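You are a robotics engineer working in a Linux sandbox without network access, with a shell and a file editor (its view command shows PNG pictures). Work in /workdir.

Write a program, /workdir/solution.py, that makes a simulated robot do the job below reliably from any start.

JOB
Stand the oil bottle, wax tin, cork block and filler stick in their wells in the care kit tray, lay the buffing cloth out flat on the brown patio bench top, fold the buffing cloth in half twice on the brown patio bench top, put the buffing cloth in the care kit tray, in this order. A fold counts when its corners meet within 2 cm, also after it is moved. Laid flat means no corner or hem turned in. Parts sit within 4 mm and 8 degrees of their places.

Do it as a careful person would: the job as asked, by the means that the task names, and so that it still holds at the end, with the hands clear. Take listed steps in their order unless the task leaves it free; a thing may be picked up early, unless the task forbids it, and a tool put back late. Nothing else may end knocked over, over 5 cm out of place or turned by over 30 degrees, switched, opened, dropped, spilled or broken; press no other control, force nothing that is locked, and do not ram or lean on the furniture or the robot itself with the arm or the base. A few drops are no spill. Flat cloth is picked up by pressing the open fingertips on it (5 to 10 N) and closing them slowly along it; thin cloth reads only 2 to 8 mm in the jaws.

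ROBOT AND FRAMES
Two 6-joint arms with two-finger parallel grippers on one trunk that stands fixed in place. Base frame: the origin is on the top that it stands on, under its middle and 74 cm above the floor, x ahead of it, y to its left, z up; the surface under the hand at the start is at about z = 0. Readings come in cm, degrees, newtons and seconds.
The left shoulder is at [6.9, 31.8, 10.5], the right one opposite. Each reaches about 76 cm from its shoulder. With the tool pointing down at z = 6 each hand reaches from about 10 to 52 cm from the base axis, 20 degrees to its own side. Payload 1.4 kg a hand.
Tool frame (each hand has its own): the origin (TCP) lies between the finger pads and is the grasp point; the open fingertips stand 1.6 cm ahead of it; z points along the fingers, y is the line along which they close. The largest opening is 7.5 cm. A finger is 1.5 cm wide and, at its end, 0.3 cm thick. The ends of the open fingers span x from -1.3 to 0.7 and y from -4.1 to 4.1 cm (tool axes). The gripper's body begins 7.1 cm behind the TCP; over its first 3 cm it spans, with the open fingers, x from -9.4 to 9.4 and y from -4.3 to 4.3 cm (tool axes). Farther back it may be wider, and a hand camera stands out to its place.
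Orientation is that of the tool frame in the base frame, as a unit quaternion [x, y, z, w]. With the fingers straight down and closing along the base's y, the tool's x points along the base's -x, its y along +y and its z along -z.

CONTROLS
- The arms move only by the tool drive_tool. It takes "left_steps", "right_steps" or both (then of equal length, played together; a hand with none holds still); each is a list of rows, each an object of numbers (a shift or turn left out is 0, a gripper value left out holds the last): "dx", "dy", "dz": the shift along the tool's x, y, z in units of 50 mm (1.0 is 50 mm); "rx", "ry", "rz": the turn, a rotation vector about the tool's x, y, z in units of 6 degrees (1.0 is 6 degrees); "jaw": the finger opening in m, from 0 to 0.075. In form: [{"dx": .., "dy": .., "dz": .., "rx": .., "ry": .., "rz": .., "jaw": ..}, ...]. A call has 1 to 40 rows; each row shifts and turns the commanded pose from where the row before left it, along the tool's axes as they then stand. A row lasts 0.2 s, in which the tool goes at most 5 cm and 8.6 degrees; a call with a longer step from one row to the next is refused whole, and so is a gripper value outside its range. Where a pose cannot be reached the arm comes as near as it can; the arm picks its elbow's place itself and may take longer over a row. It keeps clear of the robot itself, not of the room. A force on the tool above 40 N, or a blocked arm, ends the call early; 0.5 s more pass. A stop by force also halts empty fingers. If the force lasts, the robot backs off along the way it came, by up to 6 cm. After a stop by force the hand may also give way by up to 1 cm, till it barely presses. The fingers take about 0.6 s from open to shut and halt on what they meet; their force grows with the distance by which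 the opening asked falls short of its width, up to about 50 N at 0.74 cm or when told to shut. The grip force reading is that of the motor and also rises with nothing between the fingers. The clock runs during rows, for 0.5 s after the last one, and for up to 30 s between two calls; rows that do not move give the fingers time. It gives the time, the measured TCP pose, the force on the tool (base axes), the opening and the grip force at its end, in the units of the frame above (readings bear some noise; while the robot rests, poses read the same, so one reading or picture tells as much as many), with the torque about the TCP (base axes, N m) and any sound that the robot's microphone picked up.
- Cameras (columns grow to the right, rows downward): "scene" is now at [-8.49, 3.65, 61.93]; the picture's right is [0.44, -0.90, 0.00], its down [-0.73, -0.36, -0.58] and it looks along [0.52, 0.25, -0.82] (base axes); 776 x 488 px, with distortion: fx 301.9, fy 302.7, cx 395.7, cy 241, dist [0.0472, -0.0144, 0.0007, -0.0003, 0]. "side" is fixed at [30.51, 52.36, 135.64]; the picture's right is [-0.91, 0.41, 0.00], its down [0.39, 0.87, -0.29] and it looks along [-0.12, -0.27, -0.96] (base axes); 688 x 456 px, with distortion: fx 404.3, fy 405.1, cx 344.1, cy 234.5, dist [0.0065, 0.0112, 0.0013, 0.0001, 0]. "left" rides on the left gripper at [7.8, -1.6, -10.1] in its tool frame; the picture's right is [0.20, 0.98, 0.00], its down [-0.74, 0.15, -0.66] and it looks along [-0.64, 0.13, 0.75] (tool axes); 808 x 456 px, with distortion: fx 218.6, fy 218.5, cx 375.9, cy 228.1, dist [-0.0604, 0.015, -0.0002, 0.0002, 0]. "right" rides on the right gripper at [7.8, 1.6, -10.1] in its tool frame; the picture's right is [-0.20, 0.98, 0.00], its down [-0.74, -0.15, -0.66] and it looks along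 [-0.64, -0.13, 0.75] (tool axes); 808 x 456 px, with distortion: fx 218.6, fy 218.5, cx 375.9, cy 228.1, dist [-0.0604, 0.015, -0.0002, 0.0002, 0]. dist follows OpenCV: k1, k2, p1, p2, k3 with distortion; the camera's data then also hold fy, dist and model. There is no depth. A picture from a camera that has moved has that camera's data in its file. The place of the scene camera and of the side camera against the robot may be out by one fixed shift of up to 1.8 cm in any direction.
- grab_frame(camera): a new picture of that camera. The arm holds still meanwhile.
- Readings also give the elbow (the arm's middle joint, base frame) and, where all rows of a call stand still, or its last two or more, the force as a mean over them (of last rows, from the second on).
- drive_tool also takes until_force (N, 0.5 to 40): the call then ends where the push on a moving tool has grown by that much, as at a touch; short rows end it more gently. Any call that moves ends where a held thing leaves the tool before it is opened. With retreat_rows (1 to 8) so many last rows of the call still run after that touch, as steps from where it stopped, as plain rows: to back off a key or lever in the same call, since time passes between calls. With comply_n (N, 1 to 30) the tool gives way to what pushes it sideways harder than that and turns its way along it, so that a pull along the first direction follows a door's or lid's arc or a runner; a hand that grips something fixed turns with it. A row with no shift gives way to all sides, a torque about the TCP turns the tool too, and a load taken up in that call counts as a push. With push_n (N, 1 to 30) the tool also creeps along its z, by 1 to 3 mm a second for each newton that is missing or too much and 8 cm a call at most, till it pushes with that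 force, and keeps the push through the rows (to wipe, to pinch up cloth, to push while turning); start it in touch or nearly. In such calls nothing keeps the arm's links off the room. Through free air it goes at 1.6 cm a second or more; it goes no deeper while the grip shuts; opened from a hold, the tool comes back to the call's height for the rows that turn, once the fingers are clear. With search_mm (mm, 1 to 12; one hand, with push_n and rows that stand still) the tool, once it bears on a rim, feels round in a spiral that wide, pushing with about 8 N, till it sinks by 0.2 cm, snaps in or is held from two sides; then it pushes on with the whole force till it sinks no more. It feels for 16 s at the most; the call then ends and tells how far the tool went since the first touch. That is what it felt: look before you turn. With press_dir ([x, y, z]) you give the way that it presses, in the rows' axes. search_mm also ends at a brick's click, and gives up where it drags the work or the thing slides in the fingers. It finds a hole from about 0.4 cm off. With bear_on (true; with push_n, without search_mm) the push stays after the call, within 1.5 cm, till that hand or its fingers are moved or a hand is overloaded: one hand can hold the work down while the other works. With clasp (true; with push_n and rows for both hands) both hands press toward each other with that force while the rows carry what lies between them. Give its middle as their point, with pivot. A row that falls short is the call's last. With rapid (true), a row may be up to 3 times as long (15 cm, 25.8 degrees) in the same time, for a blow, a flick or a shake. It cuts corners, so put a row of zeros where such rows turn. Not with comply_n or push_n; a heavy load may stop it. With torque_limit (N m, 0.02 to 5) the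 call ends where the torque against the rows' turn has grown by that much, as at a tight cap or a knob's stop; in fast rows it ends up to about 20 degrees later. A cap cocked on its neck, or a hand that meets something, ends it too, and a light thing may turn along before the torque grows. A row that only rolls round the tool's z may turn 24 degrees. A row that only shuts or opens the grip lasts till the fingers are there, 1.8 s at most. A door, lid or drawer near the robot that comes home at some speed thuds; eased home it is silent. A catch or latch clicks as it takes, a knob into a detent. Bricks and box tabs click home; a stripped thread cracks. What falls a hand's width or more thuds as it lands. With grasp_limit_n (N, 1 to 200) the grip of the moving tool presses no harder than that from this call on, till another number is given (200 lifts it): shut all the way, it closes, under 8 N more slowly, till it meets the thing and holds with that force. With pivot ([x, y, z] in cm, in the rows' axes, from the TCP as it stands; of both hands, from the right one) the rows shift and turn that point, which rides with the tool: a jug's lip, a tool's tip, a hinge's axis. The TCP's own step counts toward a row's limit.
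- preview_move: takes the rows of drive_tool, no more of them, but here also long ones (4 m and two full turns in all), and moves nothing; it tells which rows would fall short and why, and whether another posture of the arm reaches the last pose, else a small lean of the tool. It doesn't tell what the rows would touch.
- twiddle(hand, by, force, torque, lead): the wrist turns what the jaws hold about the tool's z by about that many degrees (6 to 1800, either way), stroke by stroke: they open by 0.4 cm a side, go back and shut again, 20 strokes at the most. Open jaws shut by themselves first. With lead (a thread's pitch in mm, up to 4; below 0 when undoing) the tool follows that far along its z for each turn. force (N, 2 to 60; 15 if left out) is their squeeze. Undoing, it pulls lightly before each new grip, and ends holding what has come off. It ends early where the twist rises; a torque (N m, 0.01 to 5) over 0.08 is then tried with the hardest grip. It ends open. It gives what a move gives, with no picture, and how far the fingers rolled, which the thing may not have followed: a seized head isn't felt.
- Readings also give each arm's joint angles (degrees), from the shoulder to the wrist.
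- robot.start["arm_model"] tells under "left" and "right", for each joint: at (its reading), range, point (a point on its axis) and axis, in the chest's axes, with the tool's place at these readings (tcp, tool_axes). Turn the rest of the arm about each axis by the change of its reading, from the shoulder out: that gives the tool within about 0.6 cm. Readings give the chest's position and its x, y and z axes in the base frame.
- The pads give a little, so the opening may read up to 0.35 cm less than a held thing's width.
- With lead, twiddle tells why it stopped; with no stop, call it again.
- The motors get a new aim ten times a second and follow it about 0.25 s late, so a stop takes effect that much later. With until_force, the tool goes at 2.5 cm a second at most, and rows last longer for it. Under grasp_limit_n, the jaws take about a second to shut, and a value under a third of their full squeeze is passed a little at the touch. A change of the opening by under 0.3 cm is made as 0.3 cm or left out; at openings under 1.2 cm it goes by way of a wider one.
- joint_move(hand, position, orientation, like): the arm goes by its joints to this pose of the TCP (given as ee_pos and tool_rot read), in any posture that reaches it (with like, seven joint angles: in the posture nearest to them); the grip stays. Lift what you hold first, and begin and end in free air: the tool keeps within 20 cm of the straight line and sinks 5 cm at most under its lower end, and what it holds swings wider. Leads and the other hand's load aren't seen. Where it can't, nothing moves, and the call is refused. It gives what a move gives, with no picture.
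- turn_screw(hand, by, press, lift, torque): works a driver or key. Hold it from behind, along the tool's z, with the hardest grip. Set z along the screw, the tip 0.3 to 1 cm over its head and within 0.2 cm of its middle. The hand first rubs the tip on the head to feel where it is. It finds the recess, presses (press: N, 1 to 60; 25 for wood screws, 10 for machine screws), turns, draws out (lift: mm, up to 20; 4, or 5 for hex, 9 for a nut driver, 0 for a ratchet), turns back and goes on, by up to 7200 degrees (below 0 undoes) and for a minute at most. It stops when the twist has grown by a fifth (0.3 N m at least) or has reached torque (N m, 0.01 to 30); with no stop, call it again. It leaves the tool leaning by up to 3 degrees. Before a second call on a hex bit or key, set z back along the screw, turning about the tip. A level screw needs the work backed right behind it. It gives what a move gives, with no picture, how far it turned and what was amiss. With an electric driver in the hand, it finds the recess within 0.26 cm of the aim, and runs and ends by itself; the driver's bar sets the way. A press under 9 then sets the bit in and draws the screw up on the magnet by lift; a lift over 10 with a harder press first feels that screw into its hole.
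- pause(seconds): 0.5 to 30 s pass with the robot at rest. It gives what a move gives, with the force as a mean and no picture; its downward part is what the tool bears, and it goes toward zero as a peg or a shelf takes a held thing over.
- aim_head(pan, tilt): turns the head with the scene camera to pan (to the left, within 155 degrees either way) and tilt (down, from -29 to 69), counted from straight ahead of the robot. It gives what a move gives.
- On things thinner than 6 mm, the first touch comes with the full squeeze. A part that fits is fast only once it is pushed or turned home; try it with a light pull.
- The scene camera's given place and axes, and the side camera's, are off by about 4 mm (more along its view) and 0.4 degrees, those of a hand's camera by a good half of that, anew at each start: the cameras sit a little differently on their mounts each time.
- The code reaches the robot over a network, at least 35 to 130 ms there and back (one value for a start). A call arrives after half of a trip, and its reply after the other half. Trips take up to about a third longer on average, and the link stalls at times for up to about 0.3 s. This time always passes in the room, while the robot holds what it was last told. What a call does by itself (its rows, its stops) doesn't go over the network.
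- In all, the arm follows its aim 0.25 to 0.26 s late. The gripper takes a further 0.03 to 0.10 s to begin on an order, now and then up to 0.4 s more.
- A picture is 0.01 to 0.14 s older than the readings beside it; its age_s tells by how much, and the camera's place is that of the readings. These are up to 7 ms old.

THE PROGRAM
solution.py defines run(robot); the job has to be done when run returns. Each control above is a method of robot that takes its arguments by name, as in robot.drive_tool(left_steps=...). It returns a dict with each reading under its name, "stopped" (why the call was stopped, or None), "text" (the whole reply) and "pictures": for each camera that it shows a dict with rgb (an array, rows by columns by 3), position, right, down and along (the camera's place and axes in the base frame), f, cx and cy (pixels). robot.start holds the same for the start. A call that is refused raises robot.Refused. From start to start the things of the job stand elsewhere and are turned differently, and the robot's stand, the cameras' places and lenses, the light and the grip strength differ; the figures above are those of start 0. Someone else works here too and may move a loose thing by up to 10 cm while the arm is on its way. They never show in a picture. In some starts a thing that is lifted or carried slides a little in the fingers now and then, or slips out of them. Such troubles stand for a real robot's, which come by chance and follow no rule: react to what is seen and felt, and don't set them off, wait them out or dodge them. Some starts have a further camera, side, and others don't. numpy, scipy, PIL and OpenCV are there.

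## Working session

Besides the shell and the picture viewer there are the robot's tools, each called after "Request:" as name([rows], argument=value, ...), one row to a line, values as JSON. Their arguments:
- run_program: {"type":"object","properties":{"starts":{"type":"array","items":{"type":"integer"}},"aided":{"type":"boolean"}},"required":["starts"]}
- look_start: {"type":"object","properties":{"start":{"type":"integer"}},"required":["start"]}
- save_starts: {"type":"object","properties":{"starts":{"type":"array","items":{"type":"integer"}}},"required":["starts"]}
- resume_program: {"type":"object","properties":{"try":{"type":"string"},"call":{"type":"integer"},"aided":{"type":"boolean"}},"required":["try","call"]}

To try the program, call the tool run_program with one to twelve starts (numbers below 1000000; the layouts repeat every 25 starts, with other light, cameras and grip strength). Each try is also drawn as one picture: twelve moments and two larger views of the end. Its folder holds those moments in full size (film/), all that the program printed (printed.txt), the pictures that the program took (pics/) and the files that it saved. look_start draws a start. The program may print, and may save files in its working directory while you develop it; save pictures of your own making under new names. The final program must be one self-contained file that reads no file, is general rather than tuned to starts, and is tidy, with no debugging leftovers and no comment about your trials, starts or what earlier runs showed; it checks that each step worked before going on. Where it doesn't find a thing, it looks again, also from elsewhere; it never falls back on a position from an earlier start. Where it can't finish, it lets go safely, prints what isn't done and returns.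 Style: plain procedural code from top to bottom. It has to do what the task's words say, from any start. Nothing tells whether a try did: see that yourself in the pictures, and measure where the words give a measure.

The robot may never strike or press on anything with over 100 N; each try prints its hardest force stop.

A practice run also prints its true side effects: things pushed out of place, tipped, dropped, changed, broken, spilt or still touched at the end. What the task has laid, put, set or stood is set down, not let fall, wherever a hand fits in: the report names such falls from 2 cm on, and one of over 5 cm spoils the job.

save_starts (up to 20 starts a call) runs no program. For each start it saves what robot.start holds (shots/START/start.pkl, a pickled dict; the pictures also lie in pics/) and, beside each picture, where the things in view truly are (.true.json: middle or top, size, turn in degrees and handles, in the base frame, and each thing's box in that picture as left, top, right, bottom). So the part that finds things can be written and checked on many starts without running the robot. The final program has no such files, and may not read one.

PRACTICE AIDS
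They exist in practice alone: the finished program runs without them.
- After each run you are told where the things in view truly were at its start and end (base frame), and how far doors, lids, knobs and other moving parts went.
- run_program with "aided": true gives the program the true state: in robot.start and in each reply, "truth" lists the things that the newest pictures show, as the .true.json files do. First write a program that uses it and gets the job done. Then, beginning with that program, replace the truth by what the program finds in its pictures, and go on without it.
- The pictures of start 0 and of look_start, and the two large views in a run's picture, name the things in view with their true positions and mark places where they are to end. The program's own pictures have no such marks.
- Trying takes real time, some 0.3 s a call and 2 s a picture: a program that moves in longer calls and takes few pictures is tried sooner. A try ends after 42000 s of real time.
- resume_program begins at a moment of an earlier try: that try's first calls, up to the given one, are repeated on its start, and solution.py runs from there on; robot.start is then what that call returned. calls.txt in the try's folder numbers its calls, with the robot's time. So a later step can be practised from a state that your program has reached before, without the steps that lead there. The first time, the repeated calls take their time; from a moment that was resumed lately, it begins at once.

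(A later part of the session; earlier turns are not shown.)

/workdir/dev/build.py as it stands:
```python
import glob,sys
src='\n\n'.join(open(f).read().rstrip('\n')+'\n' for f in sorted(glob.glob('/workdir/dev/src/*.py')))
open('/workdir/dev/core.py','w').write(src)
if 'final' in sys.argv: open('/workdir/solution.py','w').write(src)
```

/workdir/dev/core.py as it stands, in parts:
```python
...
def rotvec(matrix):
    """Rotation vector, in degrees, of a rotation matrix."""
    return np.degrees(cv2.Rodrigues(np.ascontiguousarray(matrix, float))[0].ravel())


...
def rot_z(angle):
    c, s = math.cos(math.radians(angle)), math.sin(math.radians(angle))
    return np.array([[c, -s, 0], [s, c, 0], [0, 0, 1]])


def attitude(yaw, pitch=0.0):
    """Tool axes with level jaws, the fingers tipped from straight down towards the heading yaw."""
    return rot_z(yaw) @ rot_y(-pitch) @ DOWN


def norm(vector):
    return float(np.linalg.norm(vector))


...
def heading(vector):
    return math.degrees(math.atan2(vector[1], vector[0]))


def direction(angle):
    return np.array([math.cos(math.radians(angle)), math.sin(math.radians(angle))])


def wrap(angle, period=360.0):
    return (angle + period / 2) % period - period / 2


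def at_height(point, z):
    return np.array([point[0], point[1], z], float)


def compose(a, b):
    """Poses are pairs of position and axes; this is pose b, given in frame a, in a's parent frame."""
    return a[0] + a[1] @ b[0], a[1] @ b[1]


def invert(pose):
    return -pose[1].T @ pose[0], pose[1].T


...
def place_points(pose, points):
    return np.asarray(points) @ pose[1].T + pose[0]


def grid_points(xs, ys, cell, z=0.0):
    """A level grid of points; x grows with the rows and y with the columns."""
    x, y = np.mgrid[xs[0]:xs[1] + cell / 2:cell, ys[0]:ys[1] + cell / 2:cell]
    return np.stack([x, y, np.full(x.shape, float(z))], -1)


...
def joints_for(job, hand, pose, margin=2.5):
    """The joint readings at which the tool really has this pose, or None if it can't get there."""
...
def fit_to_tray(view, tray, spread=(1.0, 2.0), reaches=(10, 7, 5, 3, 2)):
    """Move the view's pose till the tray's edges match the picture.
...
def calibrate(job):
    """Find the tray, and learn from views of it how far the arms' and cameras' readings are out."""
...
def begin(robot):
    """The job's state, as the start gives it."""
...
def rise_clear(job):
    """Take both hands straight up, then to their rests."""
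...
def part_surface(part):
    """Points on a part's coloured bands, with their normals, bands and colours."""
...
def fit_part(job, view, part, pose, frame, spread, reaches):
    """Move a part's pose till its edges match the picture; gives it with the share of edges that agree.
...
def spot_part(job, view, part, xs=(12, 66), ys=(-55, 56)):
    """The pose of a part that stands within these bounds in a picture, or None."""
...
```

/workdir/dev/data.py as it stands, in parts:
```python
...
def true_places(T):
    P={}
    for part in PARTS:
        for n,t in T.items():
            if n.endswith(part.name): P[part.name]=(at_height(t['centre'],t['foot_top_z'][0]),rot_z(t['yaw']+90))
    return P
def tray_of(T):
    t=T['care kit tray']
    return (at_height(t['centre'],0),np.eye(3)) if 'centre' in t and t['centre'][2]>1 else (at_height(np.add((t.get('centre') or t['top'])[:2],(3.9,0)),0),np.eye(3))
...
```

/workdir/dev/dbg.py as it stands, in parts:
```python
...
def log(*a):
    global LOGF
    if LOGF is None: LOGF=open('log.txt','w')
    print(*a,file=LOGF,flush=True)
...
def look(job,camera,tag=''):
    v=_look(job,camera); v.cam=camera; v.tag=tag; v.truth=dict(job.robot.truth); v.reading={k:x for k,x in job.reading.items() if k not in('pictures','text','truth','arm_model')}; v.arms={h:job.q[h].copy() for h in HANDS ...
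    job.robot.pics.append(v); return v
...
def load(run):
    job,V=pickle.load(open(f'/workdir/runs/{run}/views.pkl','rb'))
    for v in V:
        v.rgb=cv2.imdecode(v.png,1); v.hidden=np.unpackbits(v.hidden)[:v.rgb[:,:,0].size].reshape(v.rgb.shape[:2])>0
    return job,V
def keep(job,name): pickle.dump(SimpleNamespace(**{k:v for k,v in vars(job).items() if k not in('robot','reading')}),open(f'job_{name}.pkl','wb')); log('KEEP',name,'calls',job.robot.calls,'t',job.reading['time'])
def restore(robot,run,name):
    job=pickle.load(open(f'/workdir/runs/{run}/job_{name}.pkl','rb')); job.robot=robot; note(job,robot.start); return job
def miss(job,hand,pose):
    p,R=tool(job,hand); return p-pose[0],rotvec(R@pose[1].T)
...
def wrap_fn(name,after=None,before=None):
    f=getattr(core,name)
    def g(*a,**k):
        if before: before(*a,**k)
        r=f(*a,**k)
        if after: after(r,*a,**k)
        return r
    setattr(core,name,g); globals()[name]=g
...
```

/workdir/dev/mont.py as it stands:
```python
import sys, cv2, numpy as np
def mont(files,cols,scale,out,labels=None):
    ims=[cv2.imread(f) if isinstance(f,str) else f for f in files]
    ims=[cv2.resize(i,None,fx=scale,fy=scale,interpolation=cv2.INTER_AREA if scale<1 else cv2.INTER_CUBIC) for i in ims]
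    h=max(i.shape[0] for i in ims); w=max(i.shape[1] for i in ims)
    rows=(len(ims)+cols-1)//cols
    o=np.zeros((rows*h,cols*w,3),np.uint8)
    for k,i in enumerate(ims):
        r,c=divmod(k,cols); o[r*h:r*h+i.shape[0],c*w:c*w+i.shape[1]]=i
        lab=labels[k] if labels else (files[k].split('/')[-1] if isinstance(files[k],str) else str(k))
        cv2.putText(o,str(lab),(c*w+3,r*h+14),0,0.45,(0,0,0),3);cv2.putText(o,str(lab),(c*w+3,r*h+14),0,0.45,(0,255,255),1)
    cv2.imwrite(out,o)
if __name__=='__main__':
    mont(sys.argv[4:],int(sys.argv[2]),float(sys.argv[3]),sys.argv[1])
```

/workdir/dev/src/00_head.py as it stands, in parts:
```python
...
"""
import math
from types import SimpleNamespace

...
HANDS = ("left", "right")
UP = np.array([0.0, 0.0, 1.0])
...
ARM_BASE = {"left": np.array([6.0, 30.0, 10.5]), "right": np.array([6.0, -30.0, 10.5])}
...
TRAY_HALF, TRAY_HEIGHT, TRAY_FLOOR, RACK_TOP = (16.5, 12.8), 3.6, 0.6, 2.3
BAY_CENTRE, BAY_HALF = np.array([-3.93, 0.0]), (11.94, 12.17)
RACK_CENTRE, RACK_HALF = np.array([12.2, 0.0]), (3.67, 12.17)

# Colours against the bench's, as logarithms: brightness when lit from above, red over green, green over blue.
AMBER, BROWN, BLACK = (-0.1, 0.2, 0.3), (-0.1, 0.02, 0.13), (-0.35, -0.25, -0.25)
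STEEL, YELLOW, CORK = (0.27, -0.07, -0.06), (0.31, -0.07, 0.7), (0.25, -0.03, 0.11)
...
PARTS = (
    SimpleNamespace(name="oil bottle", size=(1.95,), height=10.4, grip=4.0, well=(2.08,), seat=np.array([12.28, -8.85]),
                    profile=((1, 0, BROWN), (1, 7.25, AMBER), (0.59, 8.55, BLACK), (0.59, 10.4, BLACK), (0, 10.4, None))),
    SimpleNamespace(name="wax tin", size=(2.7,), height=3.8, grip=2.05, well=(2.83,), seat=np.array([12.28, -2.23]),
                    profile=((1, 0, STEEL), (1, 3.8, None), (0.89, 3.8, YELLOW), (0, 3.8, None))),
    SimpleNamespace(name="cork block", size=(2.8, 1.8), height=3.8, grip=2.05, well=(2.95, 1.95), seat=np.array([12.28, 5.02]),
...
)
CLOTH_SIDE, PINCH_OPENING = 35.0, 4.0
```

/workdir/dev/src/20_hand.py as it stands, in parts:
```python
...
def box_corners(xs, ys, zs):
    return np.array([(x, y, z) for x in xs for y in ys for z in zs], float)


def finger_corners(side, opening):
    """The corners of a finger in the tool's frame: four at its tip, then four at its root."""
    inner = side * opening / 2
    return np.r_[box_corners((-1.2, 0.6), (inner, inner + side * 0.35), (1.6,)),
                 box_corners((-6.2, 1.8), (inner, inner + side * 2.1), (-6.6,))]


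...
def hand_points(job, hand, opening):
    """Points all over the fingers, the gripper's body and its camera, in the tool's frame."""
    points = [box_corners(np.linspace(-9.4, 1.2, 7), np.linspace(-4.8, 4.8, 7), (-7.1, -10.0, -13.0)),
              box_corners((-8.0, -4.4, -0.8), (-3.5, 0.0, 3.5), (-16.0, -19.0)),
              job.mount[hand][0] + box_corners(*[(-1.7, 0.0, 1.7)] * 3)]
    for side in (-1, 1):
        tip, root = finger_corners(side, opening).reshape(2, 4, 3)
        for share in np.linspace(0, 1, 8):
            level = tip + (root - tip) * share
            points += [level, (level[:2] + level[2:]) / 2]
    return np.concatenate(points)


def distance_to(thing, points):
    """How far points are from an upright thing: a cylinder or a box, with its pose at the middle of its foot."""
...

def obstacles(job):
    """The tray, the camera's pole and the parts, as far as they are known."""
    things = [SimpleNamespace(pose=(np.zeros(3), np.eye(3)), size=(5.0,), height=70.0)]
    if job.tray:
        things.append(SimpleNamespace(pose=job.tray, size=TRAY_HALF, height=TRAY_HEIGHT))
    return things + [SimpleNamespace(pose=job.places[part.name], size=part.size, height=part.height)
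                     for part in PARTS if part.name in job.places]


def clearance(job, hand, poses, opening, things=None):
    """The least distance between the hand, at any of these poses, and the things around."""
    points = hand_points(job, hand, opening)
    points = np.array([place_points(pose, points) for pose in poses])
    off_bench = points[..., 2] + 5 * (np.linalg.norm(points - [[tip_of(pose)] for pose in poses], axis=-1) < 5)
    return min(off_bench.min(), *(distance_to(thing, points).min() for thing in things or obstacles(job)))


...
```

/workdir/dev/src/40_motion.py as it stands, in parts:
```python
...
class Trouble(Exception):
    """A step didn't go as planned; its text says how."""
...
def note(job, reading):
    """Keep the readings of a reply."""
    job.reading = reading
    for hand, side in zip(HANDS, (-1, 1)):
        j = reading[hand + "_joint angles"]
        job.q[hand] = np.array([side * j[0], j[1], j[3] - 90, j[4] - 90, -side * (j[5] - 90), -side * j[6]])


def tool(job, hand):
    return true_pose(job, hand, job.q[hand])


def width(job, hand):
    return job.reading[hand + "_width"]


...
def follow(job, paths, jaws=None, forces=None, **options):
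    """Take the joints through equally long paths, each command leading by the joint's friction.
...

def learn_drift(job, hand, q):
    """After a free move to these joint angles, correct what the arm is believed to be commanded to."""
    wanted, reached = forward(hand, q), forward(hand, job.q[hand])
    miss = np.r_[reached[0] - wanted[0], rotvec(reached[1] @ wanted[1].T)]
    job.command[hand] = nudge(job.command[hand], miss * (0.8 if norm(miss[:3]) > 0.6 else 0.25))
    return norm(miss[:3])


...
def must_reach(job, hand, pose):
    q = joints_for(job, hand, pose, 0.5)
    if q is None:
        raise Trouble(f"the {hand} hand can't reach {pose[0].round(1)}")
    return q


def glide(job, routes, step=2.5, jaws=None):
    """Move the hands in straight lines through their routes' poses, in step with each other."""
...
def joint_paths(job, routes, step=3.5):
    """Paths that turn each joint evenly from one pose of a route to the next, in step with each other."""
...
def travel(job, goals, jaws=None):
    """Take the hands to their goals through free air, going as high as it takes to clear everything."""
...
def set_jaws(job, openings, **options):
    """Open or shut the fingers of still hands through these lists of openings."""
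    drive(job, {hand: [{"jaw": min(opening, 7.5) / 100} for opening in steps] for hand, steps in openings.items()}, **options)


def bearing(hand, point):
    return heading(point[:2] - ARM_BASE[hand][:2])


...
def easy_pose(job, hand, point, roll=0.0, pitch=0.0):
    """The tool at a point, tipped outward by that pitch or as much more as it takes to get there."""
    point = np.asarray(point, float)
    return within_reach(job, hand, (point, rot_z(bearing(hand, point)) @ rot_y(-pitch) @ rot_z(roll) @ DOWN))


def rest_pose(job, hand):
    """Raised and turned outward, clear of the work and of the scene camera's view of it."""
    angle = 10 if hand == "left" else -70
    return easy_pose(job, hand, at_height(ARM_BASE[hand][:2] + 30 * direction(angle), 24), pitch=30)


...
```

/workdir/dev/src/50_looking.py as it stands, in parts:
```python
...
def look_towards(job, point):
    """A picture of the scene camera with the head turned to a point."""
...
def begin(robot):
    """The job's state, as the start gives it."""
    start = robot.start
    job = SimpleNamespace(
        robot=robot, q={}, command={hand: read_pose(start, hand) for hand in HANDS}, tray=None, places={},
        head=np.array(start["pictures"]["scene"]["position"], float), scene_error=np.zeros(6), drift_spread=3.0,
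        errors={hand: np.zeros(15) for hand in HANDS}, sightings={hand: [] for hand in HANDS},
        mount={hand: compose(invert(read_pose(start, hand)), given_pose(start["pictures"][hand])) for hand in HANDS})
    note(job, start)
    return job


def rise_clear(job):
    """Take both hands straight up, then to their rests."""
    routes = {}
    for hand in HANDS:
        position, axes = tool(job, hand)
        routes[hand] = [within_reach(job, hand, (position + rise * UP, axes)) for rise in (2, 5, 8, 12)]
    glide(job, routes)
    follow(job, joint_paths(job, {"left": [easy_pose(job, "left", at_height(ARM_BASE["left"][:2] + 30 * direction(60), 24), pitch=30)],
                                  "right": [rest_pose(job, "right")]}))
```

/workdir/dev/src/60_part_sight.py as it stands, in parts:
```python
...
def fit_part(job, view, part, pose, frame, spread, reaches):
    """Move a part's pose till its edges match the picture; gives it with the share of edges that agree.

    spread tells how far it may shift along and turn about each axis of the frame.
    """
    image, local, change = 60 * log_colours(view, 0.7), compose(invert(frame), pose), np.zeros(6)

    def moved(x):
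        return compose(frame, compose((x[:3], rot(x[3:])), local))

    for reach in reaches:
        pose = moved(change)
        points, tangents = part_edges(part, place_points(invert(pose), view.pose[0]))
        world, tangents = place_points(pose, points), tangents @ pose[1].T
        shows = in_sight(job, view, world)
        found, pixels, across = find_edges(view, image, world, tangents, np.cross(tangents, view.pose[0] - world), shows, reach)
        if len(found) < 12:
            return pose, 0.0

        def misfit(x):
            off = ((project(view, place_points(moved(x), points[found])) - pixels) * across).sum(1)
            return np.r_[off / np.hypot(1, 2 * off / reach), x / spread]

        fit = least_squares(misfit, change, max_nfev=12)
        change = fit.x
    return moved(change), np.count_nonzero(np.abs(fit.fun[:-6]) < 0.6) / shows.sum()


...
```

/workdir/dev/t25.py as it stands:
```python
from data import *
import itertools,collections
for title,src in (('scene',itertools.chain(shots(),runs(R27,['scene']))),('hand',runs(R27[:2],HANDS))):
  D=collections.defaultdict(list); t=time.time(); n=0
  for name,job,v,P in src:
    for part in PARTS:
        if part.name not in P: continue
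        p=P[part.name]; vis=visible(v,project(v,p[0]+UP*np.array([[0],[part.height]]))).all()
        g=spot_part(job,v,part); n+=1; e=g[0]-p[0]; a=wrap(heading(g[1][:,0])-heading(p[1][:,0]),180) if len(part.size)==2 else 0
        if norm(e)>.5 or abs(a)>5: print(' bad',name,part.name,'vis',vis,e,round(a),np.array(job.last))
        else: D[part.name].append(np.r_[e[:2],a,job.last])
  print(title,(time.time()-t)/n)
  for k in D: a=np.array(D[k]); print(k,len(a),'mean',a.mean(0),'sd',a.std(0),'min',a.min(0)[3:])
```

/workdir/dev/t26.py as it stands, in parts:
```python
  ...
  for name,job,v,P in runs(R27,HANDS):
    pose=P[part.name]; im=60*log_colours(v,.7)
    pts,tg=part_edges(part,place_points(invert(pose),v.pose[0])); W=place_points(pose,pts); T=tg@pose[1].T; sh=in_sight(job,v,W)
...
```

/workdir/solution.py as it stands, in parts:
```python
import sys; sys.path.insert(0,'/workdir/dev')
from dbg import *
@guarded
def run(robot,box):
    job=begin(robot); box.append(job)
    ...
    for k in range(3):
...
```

View /workdir/dev/m1.png

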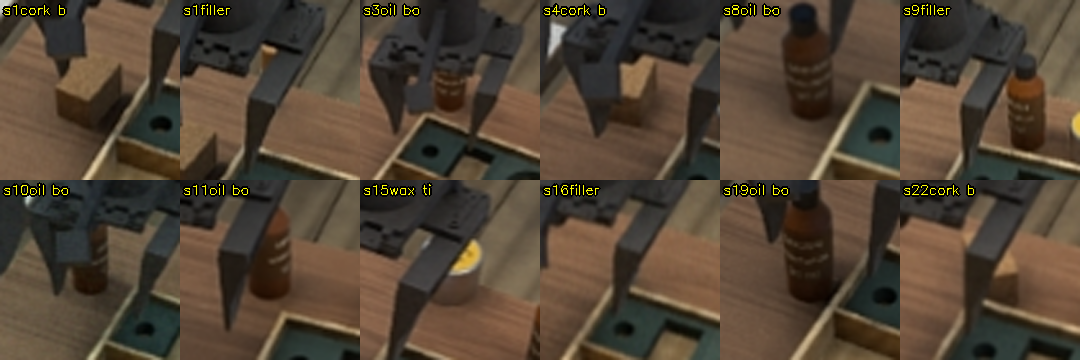

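```bash
cd /workdir; sed -i 's/60 \* log_colours(view, 0.7), compose/smooth(view, 0.7), compose/' dev/src/60_part_sight.py; python3 dev/build.py; cd dev; sed -i 's/60\*log_colours(v,.7)/smooth(v,.7)/' t26.py; python3 t26.py; sed -i 's/if norm(e)>.5 or abs(a)>5: print/if not vis: continue\n        if norm(e)>.5 or abs(a)>5: print/' t25.py; python3 t25.py | sed -n '/^scene/,$p'
```

```text
oil bottle
   ['ring', 0.0, 1.9, 1.0] 5 [-0.19 -0.18 -0.16]
   ['ring', 0.0, 2.0, 1.0] 269 [-0.18 -0.14 -0.09]
   ['ring', 7.25, 1.9, 0.0] 1 [-0.07 -0.07 -0.07]
   ['ring', 7.25, 1.9, 1.0] 5 [0.02 0.1  0.52]
   ['ring', 7.25, 2.0, 0.0] 24 [-0.08 -0.01  0.03]
   ['ring', 7.25, 2.0, 1.0] 327 [-0.14 -0.07  0.06]
   ['ring', 8.55, 1.2, 0.0] 19 [-0.07 -0.05 -0.  ]
   ['ring', 8.55, 1.2, 1.0] 352 [-0.23 -0.2  -0.16]
   ['ring', 10.4, 1.2, 0.0] 345 [-0.13 -0.07 -0.03]
   ['ring', 10.4, 1.2, 1.0] 350 [-0.01  0.07  0.14]
   ['side', 0.0] 821 [-0.1  -0.04  0.01]
   ['side', 1.0] 178 [-0.14 -0.08 -0.04]
wax tin
   ['ring', 0.0, 2.7, 1.0] 523 [-0.15 -0.11 -0.06]
   ['ring', 3.8, 2.4, 0.0] 738 [0.05 0.09 0.13]
   ['ring', 3.8, 2.4, 1.0] 652 [0.02 0.12 0.23]
   ['ring', 3.8, 2.7, 0.0] 738 [-0.16 -0.1  -0.06]
   ['ring', 3.8, 2.7, 1.0] 654 [-0.14 -0.06  0.04]
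   ['side', 0.0] 489 [-0.2  -0.1  -0.03]
cork block
   ['ring', 0.0, 0.0, 0.0] 40 [-0.12 -0.08 -0.04]
   ['ring', 0.0, 0.0, 1.0] 353 [-0.12 -0.06  0.05]
   ['ring', 3.8, 0.0, 0.0] 552 [-0.09 -0.05 -0.  ]
   ['ring', 3.8, 0.0, 1.0] 498 [0.01 0.06 0.1 ]
   ['side', 0.0] 501 [-0.05 -0.    0.05]
filler stick
   ['ring', 0.0, 0.9, 1.0] 186 [-0.11 -0.04  0.07]
   ['ring', 2.0, 0.9, 1.0] 204 [-0.08 -0.04 -0.01]
   ['ring', 4.35, 0.9, 1.0] 204 [-0.15  0.12  0.22]
   ['ring', 6.8, 0.9, 0.0] 230 [-0.14 -0.04  0.01]
   ['ring', 6.8, 0.9, 1.0] 226 [-0.06  0.03  0.09]
   ['side', 0.0] 983 [-0.09 -0.02  0.03]
scene 0.5028582996335523
oil bottle 24 mean [0.09 0.03 0.   0.43 0.84] sd [0.06 0.06 0.   0.05 0.1 ] min [0.31 0.43]
wax tin 28 mean [-0.    0.01  0.    0.74  0.73] sd [0.04 0.05 0.   0.05 0.05] min [0.58 0.59]
cork block 26 mean [-0.05 -0.   -0.04  0.76  0.88] sd [0.05 0.04 1.09 0.07 0.05] min [0.61 0.71]
filler stick 26 mean [0.05 0.02 0.   0.65 0.83] sd [0.05 0.05 0.   0.05 0.04] min [0.48 0.75]
 bad 027_start2:9 filler stick vis True [15.95 -3.51 -0.  ] 0 [0.38 0.38]
 bad 027_start2:10 filler stick vis True [16.83 -9.06  0.  ] 0 [0.37 0.49]
 bad 027_start16:10 cork block vis True [1.18 0.13 0.  ] -88 [0.48 0.52]
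hand 0.5007446944713593
wax tin 15 mean [0.05 0.03 0.   0.73 0.61] sd [0.08 0.04 0.   0.06 0.06] min [0.6  0.51]
cork block 12 mean [-0.08 -0.03 -0.37  0.73  0.83] sd [0.06 0.11 0.81 0.13 0.09] min [0.48 0.69]
filler stick 16 mean [-0.01 -0.02  0.    0.53  0.77] sd [0.04 0.07 0.   0.13 0.07] min [0.35 0.63]
oil bottle 12 mean [0.13 0.01 0.   0.44 0.75] sd [0.09 0.07 0.   0.05 0.05] min [0.3  0.68]
```

```bash
cd /workdir; python3 - <<'E'
p='dev/src/00_head.py'; s=open(p).read()
s=s.replace("""RACK_CENTRE, RACK_HALF = np.array([12.2, 0.0]), (3.67, 12.17)
""","""RACK_CENTRE, RACK_HALF = np.array([12.2, 0.0]), (3.67, 12.17)
TRAY_WALLS = (((-16.19, 0), (0.31, 12.8)), ((8.27, 0), (0.26, 12.8)), ((16.19, 0), (0.31, 12.8)),
              ((0, -12.49), (16.5, 0.31)), ((0, 12.49), (16.5, 0.31)))
""")
s=s.replace("(1, 3.8, None), (0.89, 3.8, YELLOW)","(1, 3.8, None), (0.91, 3.8, YELLOW)")
open(p,'w').write(s)

p='dev/src/20_hand.py'; s=open(p).read()
s=s.replace('''    """Points all over the fingers, the gripper's body and its camera, in the tool's frame."""
    points = [box_corners(''','''    """Points all over the fingers, what they hold, the gripper's body and its camera, in the tool's frame."""
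    points = [job.load[hand], box_corners(''')
i=s.index('def obstacles'); j=s.index('def clearance')
s=s[:i]+'''def obstacles(job):
    """The camera's pole, the tray's walls and the parts, as far as they are known."""
    things = [SimpleNamespace(pose=(np.zeros(3), np.eye(3)), size=(5.0,), height=70.0)]
    things += [SimpleNamespace(pose=compose(job.tray, (at_height(centre, 0), np.eye(3))), size=half, height=TRAY_HEIGHT)
               for centre, half in TRAY_WALLS if job.tray]
    return things + [SimpleNamespace(pose=job.places[part.name], size=part.size, height=part.height)
                     for part in PARTS if part.name in job.places]


'''+s[j:]
s=s.replace("def clearance(job, hand, poses, opening, things=None):","def clearance(job, hand, poses, opening):").replace("for thing in things or obstacles(job)","for thing in obstacles(job)")
open(p,'w').write(s)

p='dev/src/50_looking.py'; s=open(p).read()
s=s.replace("errors={hand: np.zeros(15) for hand in HANDS}, sightings={hand: [] for hand in HANDS},","errors={hand: np.zeros(15) for hand in HANDS}, sightings={hand: [] for hand in HANDS},\n        load=dict.fromkeys(HANDS, np.zeros((0, 3))),")
s=s.replace('''    follow(job, joint_paths(job, {"left": [easy_pose(job, "left", at_height(ARM_BASE["left"][:2] + 30 * direction(60), 24), pitch=30)],
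                                  "right": [rest_pose(job, "right")]}))''','''    follow(job, joint_paths(job, {hand: [rest_pose(job, hand)] for hand in HANDS}))''')
open(p,'w').write(s)

p='dev/src/40_motion.py'; s=open(p).read()
s=s.replace('''def learn_drift(job, hand, q):''','''def learn_drift(job, hand, q, share=0.25):''').replace("(0.8 if norm(miss[:3]) > 0.6 else 0.25)","max(share, 0.8 * (norm(miss[:3]) > 0.6))")
i=s.index('def rest_pose')
s=s[:i]+'''def rest_pose(job, hand, angle=None):
    """Raised and turned outward, clear of the work and of the scene camera's view of it."""
    angle = (55 if hand == "left" else -70) if angle is None else angle
    return easy_pose(job, hand, at_height(ARM_BASE[hand][:2] + 30 * direction(angle), 24), pitch=30)


def park(job, hands=HANDS):
    away = {hand: rest_pose(job, hand) for hand in hands if norm(rest_pose(job, hand)[0] - tool(job, hand)[0]) > 3}
    if away:
        travel(job, away)
'''
open(p,'w').write(s)
p='dev/dbg.py'; s=open(p).read()
s=s.replace("job.robot=robot; note(job,robot.start); return job","job.robot=robot; note(job,robot.start); job.load=getattr(job,'load',dict.fromkeys(HANDS,np.zeros((0,3)))); return job")
open(p,'w').write(s)
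E
cat > dev/src/62_parts.py <<'E'
# --------------------------------------------------------------------------- standing the parts in their wells


def seat_pose(job, part):
    return compose(job.tray, (at_height(part.seat, TRAY_FLOOR), np.eye(3)))


def above(pose, height):
    return pose[0] + height * UP, pose[1]


def backed_off(pose, distance):
    return pose[0] - distance * pose[1][:, 2], pose[1]


def grip_pose(part, foot, yaw, pitch):
    """The tool's pose with the middle of the pads on the axis of a part that stands on this point."""
    axes = attitude(yaw, pitch)
    pad, lowest = axes @ (-0.3, 0, 0.7), (finger_corners(1, 0) @ axes.T)[:, 2].min()
    return foot + (-pad[0], -pad[1], part.grip - lowest), axes


def way_in(part, pose):
    """How far the open hand has to back off from a grip to be clear of the part's top."""
    return (part.height - part.grip + 2.0) / -pose[1][2, 2]


def best_grip(job, hand, part, foot, yaws, pitch, opening):
    """The cost and yaw of the roomiest grip on a part that stands here, of those that the arm can take and lift."""
    options = []
    for yaw in yaws:
        pose = grip_pose(part, foot, yaw, pitch)
        poses = [pose, above(pose, 4.5), backed_off(pose, way_in(part, pose) / 2), backed_off(pose, way_in(part, pose))]
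        if abs(wrap(yaw - bearing(hand, foot))) < 125 and all(joints_for(job, hand, pose, 5) is not None for pose in poses):
            room = clearance(job, hand, poses, opening)
            if room > 0.25:
                options.append((3 / min(room, 2.5) + (joints_for(job, hand, pose)[5] / 70) ** 2, yaw))
    return min(options, default=(math.inf, None))


def plan_move(job, part, place, goals):
    """The easiest way for one hand to take a part from its place to one of these poses, or None."""
    plans = []
    for hand in HANDS:
        for side, half in enumerate(part.size[::-1]):
            def yaws(pose):
                return range(0, 360, 12) if len(part.size) == 1 else heading(pose[1][:, side]) + np.array([0, 180])

            for pitch in range(-20, 37, 4):
                cost, yaw = best_grip(job, hand, part, place[0], yaws(place), pitch, min(7.5, 2 * half + 2.4))
                for goal in goals if yaw is not None else ():
                    goal_cost, goal_yaw = best_grip(job, hand, part, goal[0], yaws(goal), pitch, 2 * half + 0.8)
                    if goal_yaw is not None:
                        plans.append(SimpleNamespace(
                            cost=cost + goal_cost + (pitch / 16) ** 2 + side, hand=hand, pitch=pitch, span=2 * half,
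                            yaw=yaw, place=place, goal=goal, goal_yaw=goal_yaw))
    return min(plans, key=lambda plan: plan.cost, default=None)


def free_spots(job):
    """Poses on the bench with much room round them, near enough for both arms."""
    spots = grid_points((24, 38), (-18, 0), 3).reshape(-1, 3)
    room = np.min([distance_to(thing, spots) for thing in obstacles(job)], axis=0)
    order = np.argsort(np.linalg.norm(spots - ARM_BASE["left"], axis=1) - 4 * np.minimum(room, 8))
    return [(spot, rot_z(bearing("left", spot))) for spot in spots[order[:2]]]


def come_to(job, hand, pose, step=1.5):
    """Go straight to a pose nearby, let the arm settle and learn how far it falls short."""
    glide(job, {hand: [pose]}, step)
    note(job, job.robot.pause(seconds=0.5))
    return learn_drift(job, hand, must_reach(job, hand, pose), 0.9)


def pick(job, part, plan):
    """Look at the part from just above it, grip it and lift it; gives its pose in the tool's frame."""
    hand, opening = plan.hand, min(7.5, plan.span + 2.4)
    park(job, [other for other in HANDS if other != hand])
    pose = grip_pose(part, plan.place[0], plan.yaw, plan.pitch)
    job.places[part.name] = plan.place
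    travel(job, {hand: backed_off(pose, way_in(part, pose) + 1)}, {hand: opening})
    del job.places[part.name]
    come_to(job, hand, backed_off(pose, way_in(part, pose)))
    place, agreement = fit_part(job, look(job, hand), part, plan.place, plan.place,
                                np.array([0.6, 0.6, 0.25, 0.5, 0.5, 5]), (10, 6, 3, 2))
    if agreement < 0.5 or norm(place[0] - plan.place[0]) > 1.5:
        raise Trouble(f"the {part.name} isn't where it was")
    pose = compose(place, compose(invert(plan.place), pose))
    come_to(job, hand, backed_off(pose, 2.0))
    come_to(job, hand, pose)
    grip = compose(invert(tool(job, hand)), place)
    set_jaws(job, {hand: [plan.span + 0.4, plan.span + 0.4, 0]}, grasp_limit_n=GRIP_FORCE)
    if abs(width(job, hand) - plan.span) > 0.7:
        set_jaws(job, {hand: [opening]})
        glide(job, {hand: [backed_off(pose, way_in(part, pose))]})
        raise Trouble(f"the fingers missed the {part.name}")
    grip[0][1] = 0
    job.load[hand] = place_points(grip, part_surface(part)[0])
    glide(job, {hand: [above(tool(job, hand), 4.5)]}, 1.5)
    return grip


def see_held(job, view, hand, part, grip):
    """The pose of a held part in the tool's frame, by a picture of the hand's camera."""
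    frame = tool(job, hand)
    pose, agreement = fit_part(job, view, part, compose(frame, grip), frame, np.array([0.4, 0.15, 0.25, 1, 4, 1]), (9, 6, 3, 2))
    if agreement < 0.4:
        raise Trouble(f"the {part.name} doesn't show between the fingers")
    return compose(invert(frame), pose)


def see_tray(job, view):
    """Where the tray stands by a hand's picture, in that arm's own reckoning."""
    believed = view.pose
    match = fit_to_tray(view, job.tray, (0.6, 1.0))
    fitted, view.pose = view.pose, believed
    if not match:
        raise Trouble("the tray isn't where it was")
    return compose(believed, compose(invert(fitted), job.tray))


def upright_on(goal, grip, yaw):
    """The tool's pose that stands a part, held with this grip, upright on a goal with the hand at about this yaw."""
    turns = [compose((goal[0], goal[1] @ rot_z(turn)), invert(grip)) for turn in range(0, 360, 180)]
    return min(turns, key=lambda pose: abs(wrap(heading(pose[1][:, 1]) - 90 - yaw)))


def release(job, hand, part, plan):
    """Open the fingers a little and back off from the part that they held."""
    pose = tool(job, hand)
    set_jaws(job, {hand: [plan.span + 0.8] * 3})
    job.load[hand] = np.zeros((0, 3))
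    glide(job, {hand: [backed_off(pose, way_in(part, pose))]}, 1.5)


def tool_over(part, goal, grip, yaw):
    """The tool's pose that stands a part, held with this grip, on a goal, with the hand as near this yaw as can be."""
    pose = compose(goal, invert(grip))
    turn = yaw + 90 - heading(pose[1][:, 1])
    turn = turn if len(part.size) == 1 else 180 * round(turn / 180)
    return compose((goal[0], goal[1] @ rot_z(turn)), invert(grip))


def set_down(job, part, plan, grip):
    """Stand a held part on the bench."""
    hand, pose = plan.hand, tool_over(part, plan.goal, grip, plan.goal_yaw)
    travel(job, {hand: above(pose, 4.5)})
    pose = tool_over(part, plan.goal, see_held(job, look(job, hand), hand, part, grip), plan.goal_yaw)
    come_to(job, hand, above(pose, 1.5))
    glide(job, {hand: [above(pose, -0.5)]}, 0.8)
    release(job, hand, part, plan)
    job.places[part.name] = plan.goal


def insert(job, part, plan, grip):
    """Bring a held part over its well, line the two up by the hand's camera and lower it in."""
    hand, lip = plan.hand, RACK_TOP - TRAY_FLOOR
    travel(job, {hand: above(tool_over(part, plan.goal, grip, plan.goal_yaw), 4.5)})
    for attempt in range(5):
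        for height in (lip + 1.4, lip + 0.7, lip + 0.4, lip + 0.4, None)[min(attempt, 1):]:
            view = look(job, hand)
            grip = see_held(job, view, hand, part, grip)
            seat = compose(see_tray(job, view), (at_height(part.seat, TRAY_FLOOR), np.eye(3)))
            pose = tool_over(part, seat, grip, plan.goal_yaw)
            off = place_points(invert(seat), compose(tool(job, hand), grip)[0])
            job.trace("off", off, grip[0], rotvec(seat[1].T @ tool(job, hand)[1] @ grip[1]))
            if height is None or (norm(off[:2]) < 0.09 and off[2] < lip + 0.9):
                break
            come_to(job, hand, above(pose, height))
        glide(job, {hand: [above(pose, -0.3)]}, 0.6)
        job.trace("down", place_points(invert(seat), compose(tool(job, hand), grip)[0]))
        if (tool(job, hand)[0] - pose[0])[2] < 0.5:
            release(job, hand, part, plan)
            job.places[part.name] = seat_pose(job, part)
            return
        come_to(job, hand, above(pose, lip + 1.0))
    raise Trouble(f"the {part.name} doesn't go into its well")


def survey(job, parts):
    """Look where the tray and these parts stand now."""
    park(job)
    view = look_towards(job, (42, 10))
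    for part in parts:
        job.places[part.name] = spot_part(job, view, part)


def stand_in_well(job, part, waiting):
    for _ in range(4):
        survey(job, waiting)
        place = job.places.pop(part.name)
        plan = plan_move(job, part, place, [seat_pose(job, part)])
        direct = plan and plan.cost < 16
        plan = plan if direct else plan_move(job, part, place, free_spots(job))
        job.trace("plan", part.name, direct, plan.hand, round(plan.cost, 1), plan.pitch, plan.yaw, plan.goal_yaw, plan.span, place[0])
        grip = pick(job, part, plan)
        if direct:
            return insert(job, part, plan, grip)
        set_down(job, part, plan, grip)
E
python3 - <<'E'
p='/workdir/dev/src/62_parts.py'; s=open(p).read()
i=s.index('def upright_on'); j=s.index('def release')
s=s[:i]+s[j:]
open(p,'w').write(s)
p='/workdir/dev/src/00_head.py'; s=open(p).read()
s=s.replace("CLOTH_SIDE, PINCH","GRIP_FORCE = 20.0\nCLOTH_SIDE, PINCH")
open(p,'w').write(s)
E
python3 dev/build.py; cat > dev/t27.py <<'E'
from data import *
job,V=load('027_start2'); job.load=dict.fromkeys(HANDS,np.zeros((0,3)))
for s in range(25):
    T=things(s); job.tray=tray_of(T); job.places=true_places(T); out=f'{s:2d}'; t=time.time()
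    for part in PARTS:
        place=job.places.pop(part.name); plan=plan_move(job,part,place,[seat_pose(job,part)])
        f=lambda p:f'{p.hand[0]} c{p.cost:.1f} p{p.pitch} y{wrap(p.yaw):.0f}>{wrap(p.goal_yaw):.0f}' if p else 'NONE'
        out+=' | '+f(plan)
        if not plan or plan.cost>16:
            plan=plan_move(job,part,place,free_spots(job)); out+=' ['+f(plan)
            if plan: out+=' '+f(plan_move(job,part,plan.goal,[seat_pose(job,part)]))+']'
        job.places[part.name]=seat_pose(job,part)
    print(out,round(time.time()-t,1))
E
cd dev; python3 t27.py
```

```text
 0 | l c4.1 p16 y0>-48 | l c10.6 p32 y-24>-36 | NONE [l c11.1 p28 y-75>-153 l c3.1 p0 y-63>0] | l c3.3 p4 y0>0 1.4
 1 | l c6.9 p32 y-24>-48 | l c11.6 p36 y-24>-36 | l c4.7 p0 y-6>0 | l c5.5 p24 y0>0 0.4
 2 | l c4.6 p20 y0>-48 | l c11.2 p4 y-84>48 | NONE [l c6.7 p20 y-34>-153 l c3.1 p0 y-63>0] | l c3.5 p8 y12>0 1.6
 3 | l c4.6 p20 y0>-48 | l c12.2 p32 y-36>-36 | l c6.2 p28 y-80>0 | l c5.3 p20 y-12>0 0.7
 4 | r c5.4 p24 y24>48 | l c10.7 p32 y0>-36 | l c3.5 p12 y8>0 | l c3.3 p4 y12>0 1.1
 5 | l c3.8 p12 y24>-48 | l c10.5 p32 y-48>-36 | NONE [r c6.4 p28 y47>119 l c3.1 p0 y-61>0] | l c6.3 p28 y-12>0 1.0
 6 | l c3.7 p12 y0>-48 | l c10.6 p32 y-24>-36 | NONE [r c3.1 p0 y22>115 l c3.2 p4 y-65>0] | l c3.6 p8 y-12>0 1.4
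 7 | l c4.1 p16 y0>-48 | l c10.5 p32 y-36>-36 | l c9.3 p20 y-67>0 | l c3.3 p4 y12>0 0.9
 8 | l c4.5 p12 y60>-48 | l c10.5 p32 y-48>-36 | NONE [l c11.0 p24 y-81>-155 l c3.2 p4 y-65>0] | l c3.9 p12 y-12>0 1.4
 9 | l c5.4 p20 y-36>-48 | l c10.7 p32 y0>-36 | NONE [r c3.3 p4 y62>119 l c3.1 p0 y-61>0] | l c5.5 p24 y0>0 0.9
10 | l c3.7 p12 y0>-48 | l c11.7 p36 y-12>-36 | NONE [l c9.2 p28 y-67>-153 l c3.1 p0 y-63>0] | l c5.5 p24 y-48>0 0.9
11 | l c4.5 p20 y0>-48 | l c10.7 p32 y-48>-36 | l c8.8 p20 y38>0 | l c7.2 p32 y-48>-36 0.7
12 | l c5.9 p28 y-36>-48 | l c10.8 p32 y-24>-36 | NONE [l c5.5 p12 y-15>-155 l c3.2 p4 y-65>0] | l c5.5 p24 y-48>-12 1.2
13 | l c4.6 p20 y-12>-48 | l c12.2 p36 y0>-36 | l c7.0 p32 y-33>0 | l c3.3 p4 y12>0 0.8
14 | l c4.6 p20 y12>-48 | NONE [r c2.7 p8 y24>60 l c10.6 p32 y-84>-36] | l c7.8 p20 y68>0 | l c4.3 p16 y-12>0 2.6
15 | l c4.1 p16 y-12>-48 | l c10.6 p32 y-24>-36 | NONE [r c5.0 p20 y40>119 l c3.1 p0 y-61>0] | l c6.3 p28 y-48>0 0.8
16 | l c6.0 p28 y-24>-48 | l c11.2 p32 y-12>-36 | l c3.1 p0 y-12>0 | l c3.8 p12 y0>0 0.6
17 | l c6.4 p24 y-12>-48 | l c11.6 p36 y-48>-36 | l c5.4 p20 y67>0 | l c5.5 p24 y-24>0 0.6
18 | l c3.8 p12 y12>-48 | l c11.6 p36 y-36>-36 | l c5.0 p16 y-2>0 | l c4.3 p16 y-12>0 0.6
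19 | l c4.8 p12 y72>-48 | l c10.7 p32 y-24>-36 | l c10.0 p20 y-26>0 | l c5.5 p24 y-12>0 0.5
20 | l c4.1 p16 y0>-48 | l c11.4 p32 y-36>-36 | l c5.3 p24 y-18>0 | l c4.1 p8 y60>0 0.8
21 | l c4.1 p16 y12>-48 | l c10.8 p32 y-48>-36 | NONE [l c6.7 p20 y-3>-153 l c3.1 p0 y-63>0] | l c3.3 p4 y12>0 0.9
22 | l c4.1 p16 y-12>-48 | l c10.6 p32 y-24>-36 | l c3.8 p12 y36>0 | NONE [r c2.7 p8 y24>60 l c3.3 p4 y-60>0] 2.5
23 | l c5.8 p24 y-48>-48 | l c11.6 p36 y-48>-36 | NONE [NONE | l c4.3 p16 y0>0 0.8
24 | l c5.6 p16 y-12>-48 | l c13.1 p32 y12>-36 | NONE [l c6.0 p16 y-2>-153 l c3.1 p0 y-63>0] | l c3.5 p8 y12>0 1.3
```

```bash
cd /workdir; python3 - <<'E'
p='dev/src/20_hand.py'; s=open(p).read()
s=s.replace('''    """The camera's pole, the tray's walls and the parts, as far as they are known."""''','''    """The camera's pole, the tray's walls and the parts as far as they are known, the parts with a berth."""''')
s=s.replace("size=part.size, height=part.height)","size=np.add(part.size, 0.4), height=part.height + 0.5)")
open(p,'w').write(s)
p='dev/src/62_parts.py'; s=open(p).read()
s=s.replace("if room > 0.25:","if room > 0.05:").replace("3 / min(room, 2.5)","4 / min(room + 0.6, 3)").replace("range(-20, 37, 4)","range(-20, 45, 4)").replace("2 * half + 0.8","2 * half + 0.6").replace("plan.span + 0.8","plan.span + 0.6")
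open(p,'w').write(s)
E
python3 dev/build.py; cd dev; python3 t27.py
```

```text
 0 | l c4.1 p16 y0>-48 | l c8.1 p24 y-36>-48 | NONE [l c10.5 p28 y-75>-153 l c3.5 p0 y-63>0] | l c3.8 p4 y0>0 1.6
 1 | l c7.0 p32 y-24>-48 | l c9.7 p36 y-24>-36 | l c4.6 p0 y-6>0 | l c6.0 p24 y0>-12 0.7
 2 | l c4.6 p20 y0>-48 | l c7.5 p4 y-84>-84 | l c11.0 p20 y-34>-90 | l c4.0 p8 y12>0 1.7
 3 | l c4.7 p20 y0>-36 | l c9.3 p24 y-48>-48 | l c6.7 p28 y-80>0 | l c6.1 p20 y-12>0 0.9
 4 | r c5.4 p24 y24>48 | l c7.9 p12 y-12>-84 | l c4.1 p12 y8>0 | l c3.8 p4 y12>0 1.4
 5 | l c3.9 p12 y24>-48 | l c8.1 p24 y-48>-48 | NONE [r c6.7 p28 y47>119 l c3.5 p0 y-61>0] | l c6.8 p28 y-12>-12 1.2
 6 | l c3.7 p12 y0>-48 | l c7.7 p12 y-24>-84 | NONE [r c3.3 p0 y22>115 l c3.7 p4 y-65>0] | l c4.0 p8 y-12>0 1.9
 7 | l c4.1 p16 y0>-48 | l c9.1 p32 y-36>-36 | l c7.7 p20 y-67>0 | l c3.8 p4 y12>0 1.2
 8 | l c4.5 p12 y60>-48 | r c8.8 p20 y24>84 | l c15.9 p24 y-81>-90 | l c4.3 p12 y-12>0 1.5
 9 | l c5.9 p20 y-36>-48 | l c8.1 p24 y-12>-48 | l c12.1 p24 y-28>-90 | l c6.0 p24 y0>-12 0.8
10 | l c3.8 p12 y0>-48 | l c9.9 p36 y-12>-36 | NONE [l c9.3 p28 y-67>-153 l c3.5 p0 y-63>0] | l c6.0 p24 y-48>-12 1.2
11 | l c4.6 p20 y0>-48 | l c9.3 p32 y-48>-36 | l c12.2 p20 y-52>-90 | l c7.7 p32 y-48>-12 0.9
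12 | l c6.0 p28 y-36>-48 | r c9.1 p20 y-12>84 | l c9.1 p12 y-15>-90 | l c6.0 p24 y-48>-12 1.4
13 | l c4.6 p20 y-12>-48 | l c10.7 p36 y0>-36 | l c7.5 p32 y-33>0 | l c3.8 p4 y12>0 1.1
14 | l c4.6 p20 y12>-48 | l c10.9 p40 y-48>-36 | l c7.5 p20 y68>0 | l c4.7 p16 y-12>0 0.9
15 | l c4.1 p16 y-12>-48 | l c8.1 p24 y0>-48 | NONE [r c5.4 p20 y40>119 l c3.5 p0 y-61>0] | l c6.8 p28 y-48>-12 1.0
16 | l c6.1 p28 y-24>-48 | l c10.0 p32 y-24>-36 | l c3.6 p0 y-12>0 | l c4.3 p12 y0>0 0.9
17 | l c6.8 p24 y-24>-48 | l c9.7 p36 y-48>-36 | l c5.9 p20 y67>0 | l c6.0 p24 y-24>-12 0.8
18 | l c3.8 p12 y12>-48 | l c9.7 p36 y-36>-36 | l c5.7 p16 y-2>0 | l c4.7 p16 y-12>0 0.7
19 | l c4.8 p12 y72>-48 | l c9.2 p32 y-24>-36 | NONE [NONE | l c6.0 p24 y-12>-12 0.8
20 | l c4.2 p16 y0>-36 | l c9.0 p24 y-48>-48 | l c5.8 p24 y-18>0 | l c4.5 p8 y60>0 1.1
21 | l c4.1 p16 y12>-48 | l c9.4 p32 y-48>-36 | l c11.0 p20 y-3>-90 | l c3.8 p4 y12>0 1.0
22 | l c4.1 p16 y-12>-48 | l c8.1 p24 y-24>-48 | l c4.4 p12 y36>0 | l c11.2 p44 y-48>-12 1.0
23 | l c6.2 p24 y-48>-48 | l c9.7 p36 y-48>-36 | NONE [r c10.4 p40 y63>27 l c3.5 p0 y-63>0] | l c4.7 p16 y0>0 1.2
24 | l c6.2 p16 y0>-48 | l c9.3 p16 y-60>-60 | l c10.1 p16 y-2>-90 | l c4.0 p8 y12>0 1.3
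```

```bash
cd /workdir; python3 - <<'E'
p='dev/src/62_parts.py'; s=open(p).read()
i=s.index('def best_grip'); j=s.index('def free_spots')
s=s[:i]+'''def best_grip(job, hand, part, place, side, pitch, slack):
    """The cost and yaw of the roomiest grip on a part at a place, of those that the arm can take and lift.

    side tells across which of a block's sides the jaws close, slack how much wider than the part they open.
    """
    square = heading(place[1][:, side])
    askew = (0, 12, -12) if slack > 1 else (0,)
    yaws = [(yaw, 0) for yaw in range(0, 360, 12)] if len(part.size) == 1 else [
        (square + turn + off, abs(off) / 2) for turn in (0, 180) for off in askew]
    options = []
    for yaw, cost in yaws:
        pose = grip_pose(part, place[0], yaw, pitch)
        poses = [pose, above(pose, 4.5), backed_off(pose, way_in(part, pose) / 2), backed_off(pose, way_in(part, pose))]
        if abs(wrap(yaw - bearing(hand, place[0]))) < 125 and all(joints_for(job, hand, pose, 5) is not None for pose in poses):
            room = clearance(job, hand, poses, min(7.5, 2 * part.size[-1 - side] + slack))
            if room > 0.05:
                options.append((cost + 4 / min(room + 0.6, 3) + (joints_for(job, hand, pose)[5] / 70) ** 2, yaw))
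    return min(options, default=(math.inf, None))


def plan_move(job, part, place, goals):
    """The easiest way for one hand to take a part from its place to one of these poses, or None."""
    plans = []
    for hand, side, pitch in itertools.product(HANDS, range(len(part.size)), range(-20, 45, 4)):
        cost, yaw = best_grip(job, hand, part, place, side, pitch, 2.4)
        for goal in goals if yaw is not None else ():
            goal_cost, goal_yaw = best_grip(job, hand, part, goal, side, pitch, 0.6)
            if goal_yaw is not None:
                plans.append(SimpleNamespace(cost=cost + goal_cost + (pitch / 16) ** 2 + side, hand=hand, pitch=pitch,
                                             span=2 * part.size[-1 - side], place=place, yaw=yaw, goal=goal, goal_yaw=goal_yaw))
    return min(plans, key=lambda plan: plan.cost, default=None)


'''+s[j:]
s=s.replace("plan.cost < 16","plan.cost < 11.5")
open(p,'w').write(s)
p='dev/src/00_head.py'; s=open(p).read()
s=s.replace("import math\n","import itertools\nimport math\n")
open(p,'w').write(s)
E
python3 dev/build.py; cd dev; sed -i 's/plan.cost>16/plan.cost>11.5/' t27.py; python3 t27.py | grep -E "\["
cd ..; cat > solution.py <<'E'
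import sys; sys.path.insert(0,'/workdir/dev')
from dbg import *
def _fit(r,job,view,part,*a,**k):
    log('   fit',part.name,view.cam,round(r[1],2),r[0][0]); view.fits=getattr(view,'fits',[])+[(part.name,r[0],view.pose)]
wrap_fn('fit_part',_fit)
wrap_fn('come_to',lambda r,job,hand,pose,*a:log('   come_to miss',*miss(job,hand,pose)))
@guarded
def run(robot,box):
    job=begin(robot); box.append(job); job.trace=log
    rise_clear(job); calibrate(job); keep(job,'cal')
    for k,part in enumerate(PARTS):
        stand_in_well(job,part,PARTS[k:]); log('DONE',part.name,job.reading['time'],robot.calls)
    park(job); look(job,'scene','end'); keep(job,'parts')
E
```

```text
 0 | l c4.1 p16 y0>-48 | l c8.1 p24 y-36>-48 | l c19.6 p24 y-63>-90 [l c10.5 p28 y-75>-153 l c3.5 p0 y-63>0] | l c3.8 p4 y0>0 1.9
 5 | l c3.9 p12 y24>-48 | l c8.1 p24 y-48>-48 | NONE [r c6.7 p28 y47>119 l c3.5 p0 y-61>0] | l c6.8 p28 y-12>-12 1.5
 6 | l c3.7 p12 y0>-48 | l c7.7 p12 y-24>-84 | l c16.6 p40 y10>0 [r c3.3 p0 y22>115 l c3.7 p4 y-65>0] | l c4.0 p8 y-12>0 2.1
 8 | l c4.5 p12 y60>-48 | r c8.8 p20 y24>84 | l c15.9 p24 y-81>-90 [l c11.8 p24 y-81>-155 l c3.7 p4 y-65>0] | l c4.3 p12 y-12>0 2.0
 9 | l c5.9 p20 y-36>-48 | l c8.1 p24 y-12>-48 | l c12.1 p24 y-28>-90 [r c3.6 p4 y62>119 l c3.5 p0 y-61>0] | l c6.0 p24 y0>-12 1.5
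10 | l c3.8 p12 y0>-48 | l c9.9 p36 y-12>-36 | l c14.2 p20 y11>0 [l c9.3 p28 y-67>-153 l c3.5 p0 y-63>0] | l c6.0 p24 y-48>-12 1.5
11 | l c4.6 p20 y0>-48 | l c9.3 p32 y-48>-36 | l c11.7 p20 y26>0 [l c8.4 p20 y-52>-152 l c3.7 p4 y-62>0] | l c7.7 p32 y-48>-12 1.4
15 | l c4.1 p16 y-12>-48 | l c8.1 p24 y0>-48 | NONE [r c5.4 p20 y40>119 l c3.5 p0 y-61>0] | l c6.8 p28 y-48>-12 1.3
19 | l c4.8 p12 y72>-48 | l c9.2 p32 y-24>-36 | l c13.4 p20 y-38>0 [l c12.6 p20 y-38>-61 l c3.5 p0 y-61>0] | l c6.0 p24 y-12>-12 1.3
23 | l c6.2 p24 y-48>-48 | l c9.7 p36 y-48>-36 | NONE [r c10.4 p40 y63>27 l c3.5 p0 y-63>0] | l c4.7 p16 y0>0 1.5
```

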